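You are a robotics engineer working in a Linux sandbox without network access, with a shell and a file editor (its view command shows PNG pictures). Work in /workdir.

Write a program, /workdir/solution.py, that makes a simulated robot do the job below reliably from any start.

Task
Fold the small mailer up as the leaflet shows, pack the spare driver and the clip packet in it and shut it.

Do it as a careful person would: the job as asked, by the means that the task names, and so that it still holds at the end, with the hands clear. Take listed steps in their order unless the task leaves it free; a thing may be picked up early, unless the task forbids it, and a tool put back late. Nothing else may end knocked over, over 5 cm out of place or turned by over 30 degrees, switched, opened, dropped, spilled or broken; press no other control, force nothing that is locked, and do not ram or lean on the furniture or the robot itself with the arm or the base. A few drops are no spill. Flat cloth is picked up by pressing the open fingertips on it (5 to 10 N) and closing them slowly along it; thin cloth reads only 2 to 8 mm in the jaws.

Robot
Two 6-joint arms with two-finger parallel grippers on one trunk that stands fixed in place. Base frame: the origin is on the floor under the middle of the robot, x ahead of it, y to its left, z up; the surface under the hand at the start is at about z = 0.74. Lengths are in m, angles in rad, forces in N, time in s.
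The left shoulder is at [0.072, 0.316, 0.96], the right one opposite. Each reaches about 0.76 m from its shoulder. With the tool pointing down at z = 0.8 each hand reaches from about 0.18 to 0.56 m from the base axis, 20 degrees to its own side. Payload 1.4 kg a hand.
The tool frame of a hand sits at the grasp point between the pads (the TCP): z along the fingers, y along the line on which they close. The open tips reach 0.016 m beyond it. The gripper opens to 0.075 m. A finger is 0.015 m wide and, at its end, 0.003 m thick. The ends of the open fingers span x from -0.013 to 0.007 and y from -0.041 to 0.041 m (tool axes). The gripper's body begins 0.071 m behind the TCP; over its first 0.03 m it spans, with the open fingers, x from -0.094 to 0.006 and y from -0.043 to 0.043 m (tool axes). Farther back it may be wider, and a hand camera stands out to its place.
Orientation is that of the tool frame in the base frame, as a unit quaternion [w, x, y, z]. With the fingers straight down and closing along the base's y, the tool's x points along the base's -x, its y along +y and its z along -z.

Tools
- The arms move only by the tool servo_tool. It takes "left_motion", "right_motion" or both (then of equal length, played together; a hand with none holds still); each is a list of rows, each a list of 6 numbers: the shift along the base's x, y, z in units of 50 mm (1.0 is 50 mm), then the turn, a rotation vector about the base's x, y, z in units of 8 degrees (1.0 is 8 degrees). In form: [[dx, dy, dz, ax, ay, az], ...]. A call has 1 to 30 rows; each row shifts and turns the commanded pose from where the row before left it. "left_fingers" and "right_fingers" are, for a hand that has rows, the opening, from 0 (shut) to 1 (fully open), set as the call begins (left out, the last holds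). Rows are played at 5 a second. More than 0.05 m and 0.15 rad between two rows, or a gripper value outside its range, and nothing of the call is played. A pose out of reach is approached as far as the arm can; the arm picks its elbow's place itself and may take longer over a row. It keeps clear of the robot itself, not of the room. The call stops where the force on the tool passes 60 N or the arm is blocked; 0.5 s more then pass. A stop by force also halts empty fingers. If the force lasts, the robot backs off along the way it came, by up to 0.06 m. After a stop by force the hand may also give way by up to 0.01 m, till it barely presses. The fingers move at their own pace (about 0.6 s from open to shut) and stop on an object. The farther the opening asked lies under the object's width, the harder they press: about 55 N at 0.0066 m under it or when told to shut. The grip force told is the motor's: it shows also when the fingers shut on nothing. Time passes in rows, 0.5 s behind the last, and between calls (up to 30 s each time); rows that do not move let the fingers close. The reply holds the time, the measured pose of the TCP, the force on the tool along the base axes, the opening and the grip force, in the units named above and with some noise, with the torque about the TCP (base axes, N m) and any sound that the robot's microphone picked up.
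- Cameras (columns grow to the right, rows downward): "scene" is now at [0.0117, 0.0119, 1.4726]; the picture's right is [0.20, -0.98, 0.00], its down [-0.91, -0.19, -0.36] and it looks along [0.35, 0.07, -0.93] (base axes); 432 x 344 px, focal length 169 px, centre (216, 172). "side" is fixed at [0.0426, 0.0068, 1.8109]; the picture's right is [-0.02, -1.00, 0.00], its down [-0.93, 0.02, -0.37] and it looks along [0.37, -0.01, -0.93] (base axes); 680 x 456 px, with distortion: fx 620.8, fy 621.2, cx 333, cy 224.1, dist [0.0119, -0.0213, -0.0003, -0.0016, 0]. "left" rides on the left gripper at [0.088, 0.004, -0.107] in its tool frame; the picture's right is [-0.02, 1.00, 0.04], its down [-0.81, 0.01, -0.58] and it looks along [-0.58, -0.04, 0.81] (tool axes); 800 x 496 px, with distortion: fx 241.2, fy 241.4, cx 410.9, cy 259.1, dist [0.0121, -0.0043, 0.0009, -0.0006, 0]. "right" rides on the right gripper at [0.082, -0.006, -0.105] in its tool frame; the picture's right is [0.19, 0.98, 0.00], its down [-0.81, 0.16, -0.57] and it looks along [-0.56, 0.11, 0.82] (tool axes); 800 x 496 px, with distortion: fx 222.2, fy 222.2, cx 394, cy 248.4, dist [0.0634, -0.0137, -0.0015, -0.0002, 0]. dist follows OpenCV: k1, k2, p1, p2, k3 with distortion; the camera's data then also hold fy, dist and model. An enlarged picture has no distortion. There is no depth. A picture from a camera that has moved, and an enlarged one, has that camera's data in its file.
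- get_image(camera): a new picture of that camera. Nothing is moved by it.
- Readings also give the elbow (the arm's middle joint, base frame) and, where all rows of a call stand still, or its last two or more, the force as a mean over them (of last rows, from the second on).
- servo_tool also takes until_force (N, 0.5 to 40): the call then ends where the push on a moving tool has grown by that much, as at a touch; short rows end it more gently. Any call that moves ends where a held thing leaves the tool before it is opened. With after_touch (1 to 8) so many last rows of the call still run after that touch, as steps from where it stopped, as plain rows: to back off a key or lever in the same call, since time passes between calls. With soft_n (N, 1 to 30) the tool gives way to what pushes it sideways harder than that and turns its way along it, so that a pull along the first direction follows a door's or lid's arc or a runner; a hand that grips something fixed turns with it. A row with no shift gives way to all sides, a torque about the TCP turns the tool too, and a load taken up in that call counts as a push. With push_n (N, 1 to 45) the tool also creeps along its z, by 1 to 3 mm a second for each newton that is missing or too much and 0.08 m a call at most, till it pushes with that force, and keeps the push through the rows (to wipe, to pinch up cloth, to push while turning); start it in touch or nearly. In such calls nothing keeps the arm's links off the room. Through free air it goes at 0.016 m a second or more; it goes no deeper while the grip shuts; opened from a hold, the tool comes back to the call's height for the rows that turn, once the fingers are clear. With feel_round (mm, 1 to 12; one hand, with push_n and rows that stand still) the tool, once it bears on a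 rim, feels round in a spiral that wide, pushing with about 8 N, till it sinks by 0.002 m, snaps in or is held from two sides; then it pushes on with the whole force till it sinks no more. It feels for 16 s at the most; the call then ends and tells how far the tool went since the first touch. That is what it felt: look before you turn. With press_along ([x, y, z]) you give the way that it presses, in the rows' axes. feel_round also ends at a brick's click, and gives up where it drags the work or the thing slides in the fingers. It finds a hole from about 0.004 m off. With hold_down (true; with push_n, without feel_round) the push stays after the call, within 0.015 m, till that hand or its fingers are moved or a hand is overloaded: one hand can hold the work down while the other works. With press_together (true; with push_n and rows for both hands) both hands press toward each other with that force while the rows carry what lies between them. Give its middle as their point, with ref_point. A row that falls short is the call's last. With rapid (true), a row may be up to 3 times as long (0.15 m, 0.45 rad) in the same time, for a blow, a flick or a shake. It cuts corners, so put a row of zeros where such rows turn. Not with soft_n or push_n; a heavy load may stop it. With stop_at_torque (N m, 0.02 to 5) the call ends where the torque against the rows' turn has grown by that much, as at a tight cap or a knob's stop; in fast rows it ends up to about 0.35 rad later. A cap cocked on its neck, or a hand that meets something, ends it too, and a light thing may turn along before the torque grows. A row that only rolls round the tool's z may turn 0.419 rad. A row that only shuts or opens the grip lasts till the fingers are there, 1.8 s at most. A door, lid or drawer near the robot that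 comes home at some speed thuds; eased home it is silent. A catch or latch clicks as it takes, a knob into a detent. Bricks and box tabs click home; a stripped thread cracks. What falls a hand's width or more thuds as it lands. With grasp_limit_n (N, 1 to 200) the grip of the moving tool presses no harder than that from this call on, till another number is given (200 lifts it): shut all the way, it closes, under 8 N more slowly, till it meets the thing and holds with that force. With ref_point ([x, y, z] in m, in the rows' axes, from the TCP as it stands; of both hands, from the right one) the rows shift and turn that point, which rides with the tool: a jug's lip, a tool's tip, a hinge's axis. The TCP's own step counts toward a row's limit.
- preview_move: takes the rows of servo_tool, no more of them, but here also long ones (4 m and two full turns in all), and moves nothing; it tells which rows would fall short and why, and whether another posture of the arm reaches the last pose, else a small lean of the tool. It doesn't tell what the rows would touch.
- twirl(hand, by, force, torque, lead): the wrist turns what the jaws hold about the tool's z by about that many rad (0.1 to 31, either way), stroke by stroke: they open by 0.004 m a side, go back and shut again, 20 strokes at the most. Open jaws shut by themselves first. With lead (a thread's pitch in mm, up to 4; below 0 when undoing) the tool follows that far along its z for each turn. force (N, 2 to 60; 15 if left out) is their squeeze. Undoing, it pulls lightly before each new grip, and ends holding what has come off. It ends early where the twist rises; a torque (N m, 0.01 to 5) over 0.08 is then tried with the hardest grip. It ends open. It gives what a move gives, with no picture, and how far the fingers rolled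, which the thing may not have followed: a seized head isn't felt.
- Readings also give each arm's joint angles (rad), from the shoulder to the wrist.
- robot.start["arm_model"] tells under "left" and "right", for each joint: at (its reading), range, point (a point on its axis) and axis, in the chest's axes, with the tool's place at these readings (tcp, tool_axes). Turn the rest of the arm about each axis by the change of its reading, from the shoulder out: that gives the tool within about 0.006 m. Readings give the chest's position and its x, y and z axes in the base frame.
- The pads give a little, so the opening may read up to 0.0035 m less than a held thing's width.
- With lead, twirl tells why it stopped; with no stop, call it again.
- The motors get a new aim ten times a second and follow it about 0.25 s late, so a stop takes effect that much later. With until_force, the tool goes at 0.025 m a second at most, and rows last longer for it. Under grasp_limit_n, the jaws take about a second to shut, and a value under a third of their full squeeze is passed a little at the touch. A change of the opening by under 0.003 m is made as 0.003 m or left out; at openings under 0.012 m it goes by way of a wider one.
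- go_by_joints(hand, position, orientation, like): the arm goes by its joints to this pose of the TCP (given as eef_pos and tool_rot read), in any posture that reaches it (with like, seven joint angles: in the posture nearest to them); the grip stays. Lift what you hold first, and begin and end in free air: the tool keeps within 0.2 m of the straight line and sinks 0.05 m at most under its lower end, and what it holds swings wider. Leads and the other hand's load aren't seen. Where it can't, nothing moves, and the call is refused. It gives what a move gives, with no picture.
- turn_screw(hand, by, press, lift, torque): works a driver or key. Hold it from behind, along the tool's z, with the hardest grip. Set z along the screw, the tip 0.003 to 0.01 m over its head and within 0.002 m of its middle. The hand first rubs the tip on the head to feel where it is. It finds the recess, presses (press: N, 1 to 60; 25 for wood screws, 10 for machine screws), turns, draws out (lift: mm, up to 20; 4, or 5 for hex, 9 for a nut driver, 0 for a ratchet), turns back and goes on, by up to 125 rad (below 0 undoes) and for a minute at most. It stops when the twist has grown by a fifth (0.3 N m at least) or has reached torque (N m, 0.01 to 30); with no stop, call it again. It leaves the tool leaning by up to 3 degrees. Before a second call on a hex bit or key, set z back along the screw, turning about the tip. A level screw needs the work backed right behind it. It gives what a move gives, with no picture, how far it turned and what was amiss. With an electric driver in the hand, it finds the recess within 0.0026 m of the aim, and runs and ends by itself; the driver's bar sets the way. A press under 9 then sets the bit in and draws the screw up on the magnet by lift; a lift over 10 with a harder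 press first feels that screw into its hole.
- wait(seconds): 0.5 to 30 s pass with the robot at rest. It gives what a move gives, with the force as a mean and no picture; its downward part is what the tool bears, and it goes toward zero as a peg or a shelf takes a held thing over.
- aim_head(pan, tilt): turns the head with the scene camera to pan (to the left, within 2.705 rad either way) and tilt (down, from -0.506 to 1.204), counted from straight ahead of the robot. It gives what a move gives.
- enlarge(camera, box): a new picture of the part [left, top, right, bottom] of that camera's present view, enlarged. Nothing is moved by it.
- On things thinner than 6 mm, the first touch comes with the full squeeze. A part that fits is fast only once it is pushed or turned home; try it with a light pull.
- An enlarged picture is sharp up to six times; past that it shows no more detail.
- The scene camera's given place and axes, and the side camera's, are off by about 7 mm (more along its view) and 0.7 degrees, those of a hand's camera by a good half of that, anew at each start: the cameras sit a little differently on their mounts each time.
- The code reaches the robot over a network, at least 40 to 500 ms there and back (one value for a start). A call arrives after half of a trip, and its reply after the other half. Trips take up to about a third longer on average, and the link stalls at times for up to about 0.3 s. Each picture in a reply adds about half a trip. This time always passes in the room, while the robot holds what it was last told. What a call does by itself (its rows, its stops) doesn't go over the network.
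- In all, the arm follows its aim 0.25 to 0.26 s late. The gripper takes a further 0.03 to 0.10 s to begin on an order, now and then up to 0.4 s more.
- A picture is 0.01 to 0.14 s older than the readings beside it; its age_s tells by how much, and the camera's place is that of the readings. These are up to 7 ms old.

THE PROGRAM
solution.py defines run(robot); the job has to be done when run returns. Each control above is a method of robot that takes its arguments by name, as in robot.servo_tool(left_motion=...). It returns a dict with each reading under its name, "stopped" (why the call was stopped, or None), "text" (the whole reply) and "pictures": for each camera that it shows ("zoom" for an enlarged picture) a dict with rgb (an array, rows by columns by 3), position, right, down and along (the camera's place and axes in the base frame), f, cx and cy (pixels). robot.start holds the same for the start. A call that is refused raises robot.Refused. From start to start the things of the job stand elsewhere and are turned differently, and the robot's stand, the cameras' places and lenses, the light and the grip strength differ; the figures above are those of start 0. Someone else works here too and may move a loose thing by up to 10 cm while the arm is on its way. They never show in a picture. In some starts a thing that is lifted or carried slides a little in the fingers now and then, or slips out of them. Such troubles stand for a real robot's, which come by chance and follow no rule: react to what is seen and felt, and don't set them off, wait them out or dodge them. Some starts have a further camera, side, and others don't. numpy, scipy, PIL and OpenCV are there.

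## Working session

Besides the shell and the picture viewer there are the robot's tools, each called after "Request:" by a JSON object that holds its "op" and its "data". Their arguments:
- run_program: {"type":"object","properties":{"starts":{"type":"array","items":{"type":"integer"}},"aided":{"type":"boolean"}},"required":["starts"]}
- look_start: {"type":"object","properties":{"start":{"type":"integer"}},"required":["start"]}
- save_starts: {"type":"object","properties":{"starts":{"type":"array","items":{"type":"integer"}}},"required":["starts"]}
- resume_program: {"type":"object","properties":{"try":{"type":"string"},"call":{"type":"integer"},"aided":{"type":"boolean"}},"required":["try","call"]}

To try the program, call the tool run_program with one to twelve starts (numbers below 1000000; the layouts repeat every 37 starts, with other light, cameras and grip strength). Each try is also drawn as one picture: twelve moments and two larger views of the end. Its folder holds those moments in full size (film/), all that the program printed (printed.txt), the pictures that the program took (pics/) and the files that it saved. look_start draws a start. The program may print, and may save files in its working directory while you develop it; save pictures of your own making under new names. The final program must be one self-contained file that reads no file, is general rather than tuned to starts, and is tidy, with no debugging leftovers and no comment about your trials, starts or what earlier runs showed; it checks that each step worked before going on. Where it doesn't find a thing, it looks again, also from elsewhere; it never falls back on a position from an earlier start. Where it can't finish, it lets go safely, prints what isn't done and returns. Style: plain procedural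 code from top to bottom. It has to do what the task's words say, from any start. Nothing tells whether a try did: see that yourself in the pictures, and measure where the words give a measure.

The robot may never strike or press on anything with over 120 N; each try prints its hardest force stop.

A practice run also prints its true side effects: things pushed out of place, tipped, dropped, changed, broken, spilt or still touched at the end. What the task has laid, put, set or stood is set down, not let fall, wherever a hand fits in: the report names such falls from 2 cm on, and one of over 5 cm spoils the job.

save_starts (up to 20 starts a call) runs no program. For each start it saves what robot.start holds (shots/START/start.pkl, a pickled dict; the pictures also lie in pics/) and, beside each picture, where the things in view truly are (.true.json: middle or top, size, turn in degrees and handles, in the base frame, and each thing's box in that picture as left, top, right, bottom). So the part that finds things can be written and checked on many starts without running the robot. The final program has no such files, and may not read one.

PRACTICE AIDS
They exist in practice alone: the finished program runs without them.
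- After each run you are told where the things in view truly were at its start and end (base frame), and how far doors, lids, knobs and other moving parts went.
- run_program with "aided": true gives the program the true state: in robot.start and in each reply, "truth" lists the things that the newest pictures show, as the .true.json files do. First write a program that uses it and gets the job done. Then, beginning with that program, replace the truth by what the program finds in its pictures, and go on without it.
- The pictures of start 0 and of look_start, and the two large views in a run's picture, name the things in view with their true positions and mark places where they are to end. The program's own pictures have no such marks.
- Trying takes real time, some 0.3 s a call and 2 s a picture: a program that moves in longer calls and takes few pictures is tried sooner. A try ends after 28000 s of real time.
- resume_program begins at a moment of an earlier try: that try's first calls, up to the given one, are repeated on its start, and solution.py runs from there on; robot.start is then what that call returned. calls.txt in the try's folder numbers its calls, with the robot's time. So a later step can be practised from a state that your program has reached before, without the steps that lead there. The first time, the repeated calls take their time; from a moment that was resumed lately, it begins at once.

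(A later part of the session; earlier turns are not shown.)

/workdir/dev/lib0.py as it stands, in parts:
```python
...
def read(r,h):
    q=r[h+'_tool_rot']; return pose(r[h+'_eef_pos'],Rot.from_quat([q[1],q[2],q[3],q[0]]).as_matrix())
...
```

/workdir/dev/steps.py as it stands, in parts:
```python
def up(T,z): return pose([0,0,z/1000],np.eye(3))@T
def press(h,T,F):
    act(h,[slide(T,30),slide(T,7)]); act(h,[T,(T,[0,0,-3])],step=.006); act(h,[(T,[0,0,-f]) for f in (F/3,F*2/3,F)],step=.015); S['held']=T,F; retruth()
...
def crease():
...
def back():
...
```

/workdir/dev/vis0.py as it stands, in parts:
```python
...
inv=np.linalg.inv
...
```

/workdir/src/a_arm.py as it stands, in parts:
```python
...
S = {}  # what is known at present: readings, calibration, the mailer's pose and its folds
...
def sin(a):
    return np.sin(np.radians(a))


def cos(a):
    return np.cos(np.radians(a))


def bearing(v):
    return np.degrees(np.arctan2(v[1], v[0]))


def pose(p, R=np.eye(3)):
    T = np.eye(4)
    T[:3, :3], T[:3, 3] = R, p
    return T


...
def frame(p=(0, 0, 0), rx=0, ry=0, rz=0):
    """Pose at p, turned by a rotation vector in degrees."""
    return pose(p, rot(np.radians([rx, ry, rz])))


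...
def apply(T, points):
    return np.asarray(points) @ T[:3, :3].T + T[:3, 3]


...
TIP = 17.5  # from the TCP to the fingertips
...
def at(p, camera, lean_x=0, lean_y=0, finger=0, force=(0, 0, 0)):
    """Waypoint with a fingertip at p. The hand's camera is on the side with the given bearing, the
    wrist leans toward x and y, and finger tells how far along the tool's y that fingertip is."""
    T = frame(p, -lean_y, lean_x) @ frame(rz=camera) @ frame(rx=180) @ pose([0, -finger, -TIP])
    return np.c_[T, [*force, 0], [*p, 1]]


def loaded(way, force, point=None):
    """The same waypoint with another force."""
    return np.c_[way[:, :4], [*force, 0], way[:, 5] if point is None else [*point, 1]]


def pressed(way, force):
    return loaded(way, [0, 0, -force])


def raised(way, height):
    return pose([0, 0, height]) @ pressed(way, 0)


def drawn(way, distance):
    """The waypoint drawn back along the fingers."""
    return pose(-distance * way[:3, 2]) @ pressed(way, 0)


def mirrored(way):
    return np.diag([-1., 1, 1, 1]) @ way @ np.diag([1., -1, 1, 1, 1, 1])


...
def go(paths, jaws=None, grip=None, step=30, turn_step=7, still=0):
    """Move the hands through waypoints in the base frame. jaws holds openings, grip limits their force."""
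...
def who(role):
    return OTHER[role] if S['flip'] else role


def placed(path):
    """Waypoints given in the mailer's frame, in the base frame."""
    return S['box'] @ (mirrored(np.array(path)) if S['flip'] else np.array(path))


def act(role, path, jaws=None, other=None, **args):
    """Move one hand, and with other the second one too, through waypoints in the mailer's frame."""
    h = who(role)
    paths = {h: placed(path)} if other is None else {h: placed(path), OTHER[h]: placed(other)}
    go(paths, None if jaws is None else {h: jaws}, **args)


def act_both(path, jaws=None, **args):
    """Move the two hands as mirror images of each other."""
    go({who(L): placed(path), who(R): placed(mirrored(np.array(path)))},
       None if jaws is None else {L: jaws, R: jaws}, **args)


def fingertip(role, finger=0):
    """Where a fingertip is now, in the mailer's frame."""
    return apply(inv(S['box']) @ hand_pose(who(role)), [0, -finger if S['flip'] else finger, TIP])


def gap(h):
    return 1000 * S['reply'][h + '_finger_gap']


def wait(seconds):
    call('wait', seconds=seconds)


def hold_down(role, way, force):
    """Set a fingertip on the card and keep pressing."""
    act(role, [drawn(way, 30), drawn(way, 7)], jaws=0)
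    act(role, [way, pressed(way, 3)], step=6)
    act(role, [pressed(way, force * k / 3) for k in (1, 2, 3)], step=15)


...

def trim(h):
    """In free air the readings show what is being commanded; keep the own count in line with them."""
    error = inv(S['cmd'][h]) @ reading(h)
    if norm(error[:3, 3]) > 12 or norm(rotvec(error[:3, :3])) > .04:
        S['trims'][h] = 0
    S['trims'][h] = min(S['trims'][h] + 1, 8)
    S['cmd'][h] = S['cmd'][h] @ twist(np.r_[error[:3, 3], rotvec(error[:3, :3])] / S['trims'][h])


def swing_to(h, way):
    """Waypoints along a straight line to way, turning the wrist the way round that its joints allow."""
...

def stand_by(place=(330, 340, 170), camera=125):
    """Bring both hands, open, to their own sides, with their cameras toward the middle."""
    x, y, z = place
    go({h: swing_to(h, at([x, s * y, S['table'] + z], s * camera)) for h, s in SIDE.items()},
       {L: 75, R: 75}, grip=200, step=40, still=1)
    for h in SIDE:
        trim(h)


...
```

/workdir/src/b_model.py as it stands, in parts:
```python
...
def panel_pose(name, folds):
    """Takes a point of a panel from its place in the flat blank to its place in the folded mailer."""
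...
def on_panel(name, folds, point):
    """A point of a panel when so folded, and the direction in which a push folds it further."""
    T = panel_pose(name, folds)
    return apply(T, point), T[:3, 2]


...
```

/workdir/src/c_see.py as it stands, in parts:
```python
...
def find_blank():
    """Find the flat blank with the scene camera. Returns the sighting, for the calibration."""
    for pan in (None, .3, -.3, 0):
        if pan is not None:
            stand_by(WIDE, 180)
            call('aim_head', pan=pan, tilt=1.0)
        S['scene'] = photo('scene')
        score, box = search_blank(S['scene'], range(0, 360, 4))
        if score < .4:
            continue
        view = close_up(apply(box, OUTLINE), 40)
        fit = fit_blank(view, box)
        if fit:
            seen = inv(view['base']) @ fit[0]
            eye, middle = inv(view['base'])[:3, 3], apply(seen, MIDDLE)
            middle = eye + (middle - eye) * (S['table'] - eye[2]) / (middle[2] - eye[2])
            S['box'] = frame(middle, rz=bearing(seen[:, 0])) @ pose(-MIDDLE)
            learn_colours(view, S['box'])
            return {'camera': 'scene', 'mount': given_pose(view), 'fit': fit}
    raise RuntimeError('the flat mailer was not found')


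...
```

View /workdir/v/a.png

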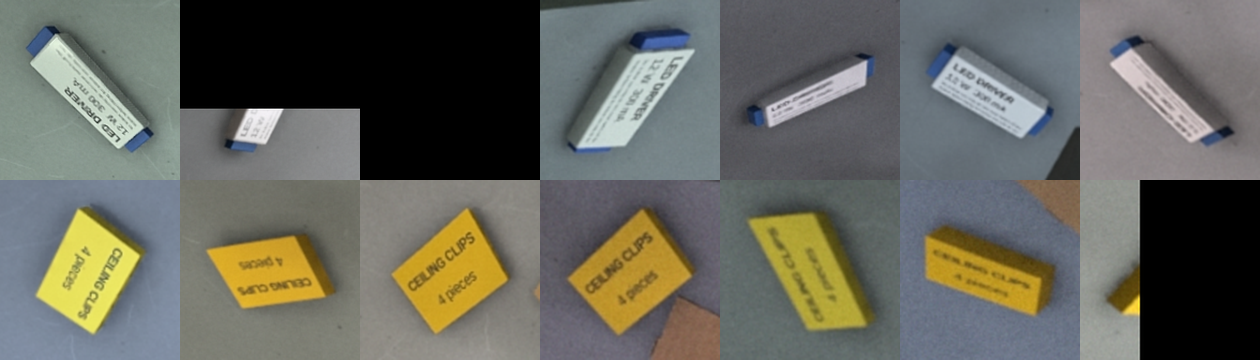

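```bash
cd /workdir; cat > src/f_folds.py <<'E'


# ---------------------------------------------------------------- the front and back wall

def expect(angles):
    """Note the folds that a step should leave; the next look checks them."""
    S['folds'].update(angles)
    S['changed'] += list(angles)


def pry(role, crease, out, camera, span, angle, side_lean=0):
    """Start a flap that lies flat: one finger stands at its crease, the other grips its edge and tilts it up."""
    out = np.array(out)
    s = np.sign(out @ [sin(camera), -cos(camera)])

    def way(tilt, z, down=0, inward=0, slack=0):
        lean = (3 - tilt) * out + side_lean * np.array([cos(camera), sin(camera)])
        bears = crease + (.3 * span * out if tilt < 1 else 0 * out)
        return loaded(at([*crease, z], camera, *lean, -s * (span + slack) / 2), [*(-inward * out), -down], [*bears, z])

    approach(role, way(0, 90), jaws=span + 11)
    act(role, way(0, 10))
    act(role, [way(0, 1), way(0, 1, 5)], step=6)
    act(role, way(0, 1, 5), jaws=span, still=1)
    act(role, [way(0, 1, 17), way(0, 1, 34)], step=15)
    act(role, way(0, 1, 34, 4), jaws=0, grip=12, still=3)
    for k in (2, 4, 6, 8):
        act(role, [way(angle * n / 8, 1, 34, 4) for n in (k - 1, k)], step=10)
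    wait(2)
    act(role, way(angle, 1, 17), jaws=span + 12, grip=200)
    act(role, [way(angle, 1, slack=12), way(angle - 5, 25, slack=12), way(3, 80)], step=20)


def start_tuck():
    expect({'tuck': 21})
    pry(L, (-20, 205), (0, 1), 180, 55.7, 42)


def start_back_wall():
    """Slide a finger under the raised tuck and the lid, and lift them until the back crease gives."""
    def fork(p, lean, force=(0, 0, 0)):
        return at(p, 180, 0, lean, 37.5, force)

    def under(angle, force):
        point, push = on_panel('back', {'back': angle}, [20, 178, -CARD])
        return fork(point, np.interp(angle, [15, 75], [69, 38]), push * force)

    expect({'back': 35, 'lid': 0, 'tuck': S['folds']['tuck']})
    floor = at([60, 10, 2], 180, 0, -40, -2)
    hold_down(R, floor, 18)
    approach(L, fork([20, 300, 60], 60), jaws=75)
    act(L, fork([20, 272, 8], 69))
    act(L, [fork([20, 235, 3], 69), fork([20, 200, 4], 69, [0, -1, 0]), fork([20, 180, 6], 69, [0, -1.5, .5])], step=12)
    act(L, [under(a, 1.5) for a in np.arange(7.5, 76, 7.5)], step=15)
    wait(3)
    act(L, [under(a, 0) for a in (60, 45, 33)] + [fork([20, 244, 123], 60)], step=25)
    ease_off(R, floor, 18)


def overfold(role, way, s):
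    """Push a wall on until it will spring back to upright, and give the crease time to set."""
    for force in range(6, 19, 2):
        _, y, z = fingertip(role)
        angle = bearing([s * y - 51.5, z]) + 1
        if angle > 145.5 + 2 * S['try']:
            break
        act(role, way(angle + 4, force), step=12, still=2)
    wait(5)
    act(role, [way(a, 0) for a in (145, 130, 110, 90, 70, 55)], step=20)


def fold_back_wall():
    def way(angle, force):
        radius = np.interp(angle, [40, 90, 130], [105, 60, 54])
        point, push = on_panel('back', {'back': angle}, [40, 51.5 + radius, -2.5])
        return at(point, 180, 0, np.interp(angle, [90, 145], [62, 45]), -2, push * force * 50 / radius)

    expect({'back': 90, 'left back ear': -28, 'right back ear': -28})
    front = at([55, -100, 2], 170, 0, -52, -2)
    hold_down(R, front, 22)
    approach(L, at([40, 290, 70], 180, 0, 62), jaws=0)
    act(L, [at([40, 260, 60], 180, 0, 62), way(25, 0)])
    act(L, [way(a - 2, a / 30) for a in range(30, 141, 10)] + [way(140, 5)], step=15)
    overfold(L, way, 1)
    ease_off(R, front, 22)
    act(L, at([20, 200, 120], 180, 0, 40))


def start_front_wall():
    expect({'front': 13})
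    pry(R, (40, -47), (0, -1), 180, 62.4, 34, 10)


def fold_front_wall():
    def way(angle, force):
        point, push = on_panel('front', {'front': angle}, [48, -96.5, -2.5])
        return at(point, 180, np.interp(angle, [60, 120], [0, 11]),
                  np.interp(angle, [15, 45, 120, 160], [-54, -62, -58, -43]), 2, push * force)

    expect({'front': 90, 'back': 80, 'left front ear': -28, 'right front ear': -28})
    approach(L, at([-190, 160, 140], 180, -10, 0), jaws=0)
    act(L, at([-170, 0, 100], 180, -22, 0))
    hold_down(L, at([-15, 15, 2], 180, -24, -7), 32)
    approach(R, at([48, -190, 70], 180, 0, -50), jaws=0)
    act(R, [at([48, -130, 3], 180, 0, -54), at([48, -105, 1], 180, 0, -54)], step=15)
    act(R, [way(a, np.interp(a, [25, 40, 110, 140], [3, 4.6, 4.7, 5.5])) for a in np.linspace(16, 140, 14)], step=12)
    overfold(R, way, -1)
    act(R, at([30, -150, 80], 180, 0, -50), step=20)
    upright = at([-15, 15, 2], 180, -24, 6)
    act(L, pressed(upright, 20), step=15)
    ease_off(L, upright, 20)
    act(L, [at([-170, 0, 100], 180, -22, 0), at([-190, 160, 140], 180, -10, 0)])


def carry_mailer(goal):
    """Take the mailer by its front wall and slide it to the goal."""
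    way, start = at([-66, -53, 36], 180, -25, 0), S['box']
    approach(L, at([-190, 100, 140], 180, -10, 0), jaws=40)
    act(L, [at([-170, -40, 110], 180, -22, 0), raised(way, 50), way])
    act(L, way, jaws=0, grip=15, still=4)
    if gap(who(L)) > .8:
        change = inv(start) @ goal
        go({who(L): [start @ frame(t * change[:3, 3], rz=t * bearing(change[:, 0])) @ inv(start) @ placed(way)
                     for t in np.linspace(0, 1, 17)[1:]]}, still=1)
        S['box'] = goal
    act(L, way, jaws=40, grip=200, still=1)
    act(L, [raised(way, 60), at([-190, -60, 130], 190, -20, 0)])


# ---------------------------------------------------------------- the sides

EAR_ANGLES = (-40, 0, 45, 90, 135)
EAR_POSTURES = {  # the camera's bearing and the wrist's leans at those angles of the ear
    'front': ((210, -5, -38), (200, -15, -38), (220, -35, -30), (255, -48, -18), (265, -55, -13)),
    'back': ((243, -52, 2), (243, -53, 7), (245, -55, 8), (270, -55, -22), (270, -55, -30))}
BESIDE = at([-190, -30, 120], 270, -20, -20)
FLOOR_HOLD = at([38, 0, 2], 345, 25, -20)


def start_side():
    expect({own('inner'): 18})
    pry(L, (-142, -22), (-1, 0), 270, 66.7, 38, 15)


def fold_ear(wall, s):
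    ear = f'left {wall} ear'

    def way(angle, force):
        folds = {wall: np.interp(angle, [-50, 0, 90, 135], [82, 87, 87, 84]), ear: angle}
        point, push = on_panel(ear, folds, [-119.8, s * 62.5, -5])
        return at(point, *[np.interp(angle, EAR_ANGLES, v) for v in zip(*EAR_POSTURES[wall])], force=push * force)

    expect({own(wall + ' ear'): 87})
    entry = (210, -10, -30) if s < 0 else (260, -52, -5)
    act(L, [at([x, s * y, z], *entry) for x, y, z in ((-160, 90, 40), (-135, 102, 25), (-110, 98, 12))])
    act(L, [way(a, 1.5) for a in range(-30, 136, 15)], step=12)
    act(L, way(147 + 4 * s + 4 * S['try'], 2 + .3 * S['try']), step=12)
    wait(5)
    act(L, [way(a, 0) for a in (130, 110, 85, 65)] + [at([-160, 0, 40], 270, -50, -15)], step=20)


def fold_ears():
    floor = at([25, 0, 2], 0, 25, -12)
    hold_down(R, floor, 18)
    approach(L, at([-170, -110, 110], 240, -25, -25), jaws=0)
    for wall, s in (('front', -1), ('back', 1)):
        if S['folds'][own(wall + ' ear')] < 81:
            fold_ear(wall, s)
    ease_off(R, floor, 18)


def raise_side():
    def way(x, z, lean, force=0):
        return at([x, -22, z], 270, -lean, 0, 2, np.array([.5, 0, .8]) * force)

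    expect({own('outer'): 35, own('inner'): 20})
    hold_down(R, FLOOR_HOLD, 18)
    approach(L, way(-250, 50, 40), jaws=0)
    act(L, way(-230, 4, 54))
    act(L, way(-204, 1, 54), step=12)
    arc = (-198, 15, 56), (-187, 35, 60), (-172, 55, 62), (-152, 75, 62), (-125, 90, 62), (-95, 97, 55)
    act(L, [way(*point, 1) for point in arc], step=10)
    wait(4)
    act(L, [way(-125, 90, 55), way(-200, 55, 65)])
    ease_off(R, FLOOR_HOLD, 18)


def crease_side():
    """Pinch the side at the top of its outer wall and bend it there, so that it will roll at both creases."""
    def way(outer, slope, off=0):
        point, _ = on_panel('left outer', {'left outer': outer}, [-146.4, -15, 0])
        return frame(point, ry=slope - 90) @ at([0, 0, off], 270, 0, -28)

    outer = S['folds'][own('outer')]
    slope = outer + S['folds'][own('top')] + S['folds'][own('inner')]
    expect({own('outer'): 32, own('top'): 45, own('inner'): 15})
    approach(L, way(outer, slope - 20, 90), jaws=36)
    act(L, way(outer, slope, 80))
    act(L, way(outer, slope), step=15)
    act(L, way(outer, slope), jaws=0, still=2)
    act(L, [way(33, 70), way(30, 85), way(24, 100), way(17, 113)], step=8)
    wait(6)
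    act(L, [way(24, 100), way(32, 90)], step=8)
    act(L, way(32, 90), jaws=30, still=1)
    act(L, [way(32, 88, 80), BESIDE])


def straighten_walls():
    """Nudge the front and back wall upright, so that their ears lie low enough for the side to roll over."""
    def behind_wing(angle, x=-114, force=0):
        return at(on_panel('back', {'back': angle}, [x, 168, -7])[0], 270, -55, -15, force=[0, -force, 0])

    def before_front(x, y, force=0):
        return at([x, y, 45], 180, -25, -20, force=[0, force, 0])

    hold_down(R, FLOOR_HOLD, 18)
    if S['folds']['back'] < 85:
        expect({'back': 90})
        approach(L, at([-220, 0, 110], 270, -45, -15), jaws=0)
        act(L, [behind_wing(52, -170), behind_wing(52)])
        act(L, [behind_wing(70), behind_wing(93, force=1 + .5 * S['try'])], step=15)
        act(L, [behind_wing(72), behind_wing(72, -220)])
    if S['folds']['front'] < 85:
        expect({'front': 88})
        approach(L, at([-220, -90, 100], 225, -25, -20), jaws=0)
        act(L, [before_front(-150, -100), before_front(-70, -100), before_front(-70, -75)])
        act(L, [before_front(-70, -58), before_front(-70, -55, 1.5 + S['try'])], step=8)
        act(L, [before_front(-70, -100), before_front(-150, -100)])
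    ease_off(R, FLOOR_HOLD, 18)


def roll_side():
    """Stand the outer wall up with one finger while the other rolls the inner wall over the ears, then
    squeeze both walls together, rocking so that the tab rides over the floor."""
    def way(x, z, lean, span=44, force=(0, 0, 0)):
        outside = frame([x, -4, z], ry=-lean) @ at([0, 0, 0], 270, 0, -28, span / 2)
        return loaded(outside, force, apply(outside, [0, -span / 2, TIP]))

    expect({own('outer'): 90, own('top'): 81, own('inner'): 98})
    hold_down(R, FLOOR_HOLD, 18)
    approach(L, way(-200, 100, 40), jaws=44)
    act(L, [way(-175, 20, 66), way(-135, 12, 68), way(-124, 21, 66, force=(.5, 0, .5)),
            way(-110, 35, 60, force=(1, 0, 0))], step=12)
    act(L, [way(-89, 40, 50, force=(2, 0, 0)), way(-89, 40, 30, force=(2, 0, 0)),
            way(-89, 38, 22, force=(1.5, 0, -2))], step=8)
    act(L, [way(-89, 30, 16, force=(1.5, 0, -2)), way(-89, 24, 12, force=(1.5, 0, -3)),
            way(-89.5, 7, 7, force=(1, 0, -3))], step=8)
    act(L, way(-89.5, 7, 1, 32, (.5, 0, -1)), jaws=32, still=1)
    act(L, way(-89.8, 9, -1, 26), jaws=0, grip=30, still=3)
    for lean in (9, 0, 8, 0, 7, 0):
        span = gap(who(L))
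        if span < 9.3 and lean:
            break
        act(L, way(-89.8, 9, lean, max(span - 6, 9.6)), jaws=0, grip=30 if span > 15 else 50, turn_step=3, still=1)
    act(L, way(-89.8, 9, -2, 9.6, (2, 0, -10)), still=1)
    act(L, way(-90, 10, 6, 10), jaws=55, grip=200, still=2)
    act(L, pose([0, -20, 0]) @ way(-90, 90, 10, 10))
    ease_off(R, FLOOR_HOLD, 18)
    ridge = at([-84, -3, 62], 200, -10, -25)
    act(L, raised(ridge, 30), jaws=0)
    act(L, [raised(ridge, 6), ridge, pressed(ridge, 6), pressed(ridge, 14 + 4 * S['try'])], step=8, still=2)
    act(L, [pressed(ridge, 4), raised(ridge, 10), raised(ridge, 40)], step=15)


# ---------------------------------------------------------------- the lid

LID_GRIP = mirrored(at([-52, 51.5, 105], 0, -55, 0))
WING_PINCH = at([-47, 50, 105], 0, -55, 0)
TUCK_ANGLES = (10, 45, 90, 135, 170)
TUCK_POSTURES = (290, -70, -20), (290, -55, -12), (280, -40, -20), (270, -30, -45), (260, -25, -55)


def grip_lid():
    """Pinch the upright lid from the side, and bring the mailer back to its place by it."""
    approach(R, at([210, 0, 170], 230, 40, -10), jaws=40)
    act(R, drawn(LID_GRIP, 120))
    act(R, LID_GRIP, step=20)
    act(R, LID_GRIP, jaws=0, still=2)
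    S['box'] = working_place(-90)
    act(R, LID_GRIP, step=10, still=2)


def release_lid():
    act(R, LID_GRIP, jaws=40, still=1)
    act(R, drawn(LID_GRIP, 130))


def push_flap(path, **args):
    """Push a flap of the lid while the hand that holds the lid takes up the force."""
    act(L, path, other=[loaded(LID_GRIP, -way[:3, 4], way[:3, 5]) for way in path], **args)


def fold_tuck():
    def way(angle, force, off=4):
        point, push = on_panel('tuck', {'back': 90, 'tuck': angle}, [-20, 244, -off])
        return at(point, *[np.interp(angle, TUCK_ANGLES, v) for v in zip(*TUCK_POSTURES)], force=push * force)

    expect({'tuck': 93})
    above = at([-140, 0, 230], 280, -55, -20)
    grip_lid()
    approach(L, above, jaws=0)
    act(L, raised(way(5, 0, 12), 45))
    act(L, way(5, 0, 12), step=20)
    push_flap([way(a, 4 + S['try']) for a in [*range(10, 171, 10), 175]], step=12)
    wait(5)
    push_flap([way(a, 0) for a in range(160, 59, -20)], step=20)
    act(L, above)
    release_lid()


def pinch_wing():
    """Sweep a wing round with one finger and pinch it flat against the lid."""
    def way(angle, force, jaws=75, off=4):
        point, push = on_panel('left wing', {'back': 90, 'left wing': angle}, [-107, 156.5, -off])
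        return at(point, 0, -55, 0, jaws / 2 + 1.5, push * force)

    approach(L, drawn(way(0, 0, off=15), 70), jaws=75)
    act(L, way(0, 0, off=15), step=20)
    push_flap([way(a, 3.5) for a in range(10, 151, 10)], step=12)
    for jaws in (60, 45, 30, 15):
        push_flap([way(150 + (75 - jaws) / 4, 3.5, jaws)], jaws=jaws)
    act(L, pose([0, -1.5, 0]) @ WING_PINCH, jaws=0, other=LID_GRIP, still=2)
    wait(4)


def with_lid(way, angle):
    """A waypoint on the upright lid, carried along as the lid swings to an angle."""
    return panel_pose('lid', {'back': 90, 'lid': angle}) @ inv(panel_pose('lid', {'back': 90})) @ way


def fold_wings():
    """Fold both wings, and while both hands pinch them, bend the lid's own crease."""
    expect({'lid': 24, 'left wing': 103, 'right wing': 103})
    S['flip'] = False
    grip_lid()
    pinch_wing()
    release_lid()
    S['flip'] = True
    pinch_wing()
    act_both([pressed(with_lid(WING_PINCH, a), 3) for a in range(9, 55, 9)], step=12)
    wait(5)
    act_both([with_lid(WING_PINCH, a) for a in (45, 35, 24)], step=12)
    clear = with_lid(pose([0, -28, 0]) @ WING_PINCH, 24)
    act_both(clear, jaws=75, step=10, still=1)
    act_both(drawn(clear, 90), step=12)


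def shut_lid():
    """Set the fingers astride the fold of lid and tuck, steer the tuck in behind the front wall and press."""
    def way(angle, jaws, force=0, tilt=None):
        point, _ = on_panel('lid', {'back': 90, 'lid': angle}, [0, 180, -CARD])
        tilt = np.interp(angle, [25, 60], [2, 24]) if tilt is None else tilt
        astride = frame(point, rx=tilt) @ at([0, 0, 0], 180, -15, 0, jaws / 2)
        return loaded(astride, [0, 0, -force], apply(astride, [0, 0, TIP]))

    start = S['folds']['lid'] + S['folds']['back'] - 90
    expect({'lid': 91, 'tuck': 94})
    approach(L, at([-140, -10, 180], 200, -30, -5), jaws=44)
    act(L, raised(way(start, 44), 40))
    act(L, way(start, 44, .5), step=15)
    act(L, [way(a, 44, 1.3) for a in np.linspace(start, max(start, 50), 4)[1:]], step=10, still=1)
    act(L, way(52, 34, 2.5), jaws=34, still=1)
    act(L, [way(a, 34, 3) for a in (58, 64, 72)], step=6, still=1)
    for force in (4, 5, 6, 8):
        if fingertip(L)[2] < way(72, 34)[2, 5] + 2:
            break
        act(L, way(72, 34, force), still=1)
    for jaws, tilt in ((39, 14), (50, 5), (75, 5)):
        act(L, way(74, jaws, 2.5, tilt), jaws=jaws)
    act(L, [way(a, 75, force, 5) for a, force in ((80, 3), (90, 3), (91, 8), (91, 14))], step=8, still=2)
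    wait(5)
    act(L, [way(90, 75, 4, 5), way(88, 75, 0, 5), raised(way(88, 75, 0, 5), 100)], step=12)
E
python3 - <<'E'
import re
p='/workdir/src/a_arm.py'; s=open(p).read()
old=s[s.index('def hold_down'):s.index('def trim')]
s=s.replace(old,'')
new='''def approach(role, way, jaws):
    """Bring a hand through free air to a waypoint in the mailer's frame."""
    h = who(role)
    go({h: swing_to(h, placed(way))}, {h: jaws}, step=40)


def hold_down(role, way, force):
    """Set a fingertip on the card and keep pressing."""
    approach(role, drawn(way, 110), jaws=0)
    act(role, drawn(way, 7))
    act(role, [way, pressed(way, 3)], step=6)
    act(role, [pressed(way, force * k / 3) for k in (1, 2, 3)], step=15)


def ease_off(role, way, force):
    """End what hold_down began and draw the hand back."""
    act(role, [pressed(way, f) for f in (force * 2 / 3, force / 3, 3)], step=20)
    act(role, [pressed(way, -3), raised(drawn(way, 30), 10)], step=12)
    act(role, raised(drawn(way, 90), 10))


'''
s=s.replace('def stand_by(',new+'def stand_by(')
open(p,'w').write(s)
p='/workdir/src/c_see.py'; s=open(p).read()
s=s.replace('if score < .4:','if score < .25:'); open(p,'w').write(s)
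E
```

```text
(no output)
```

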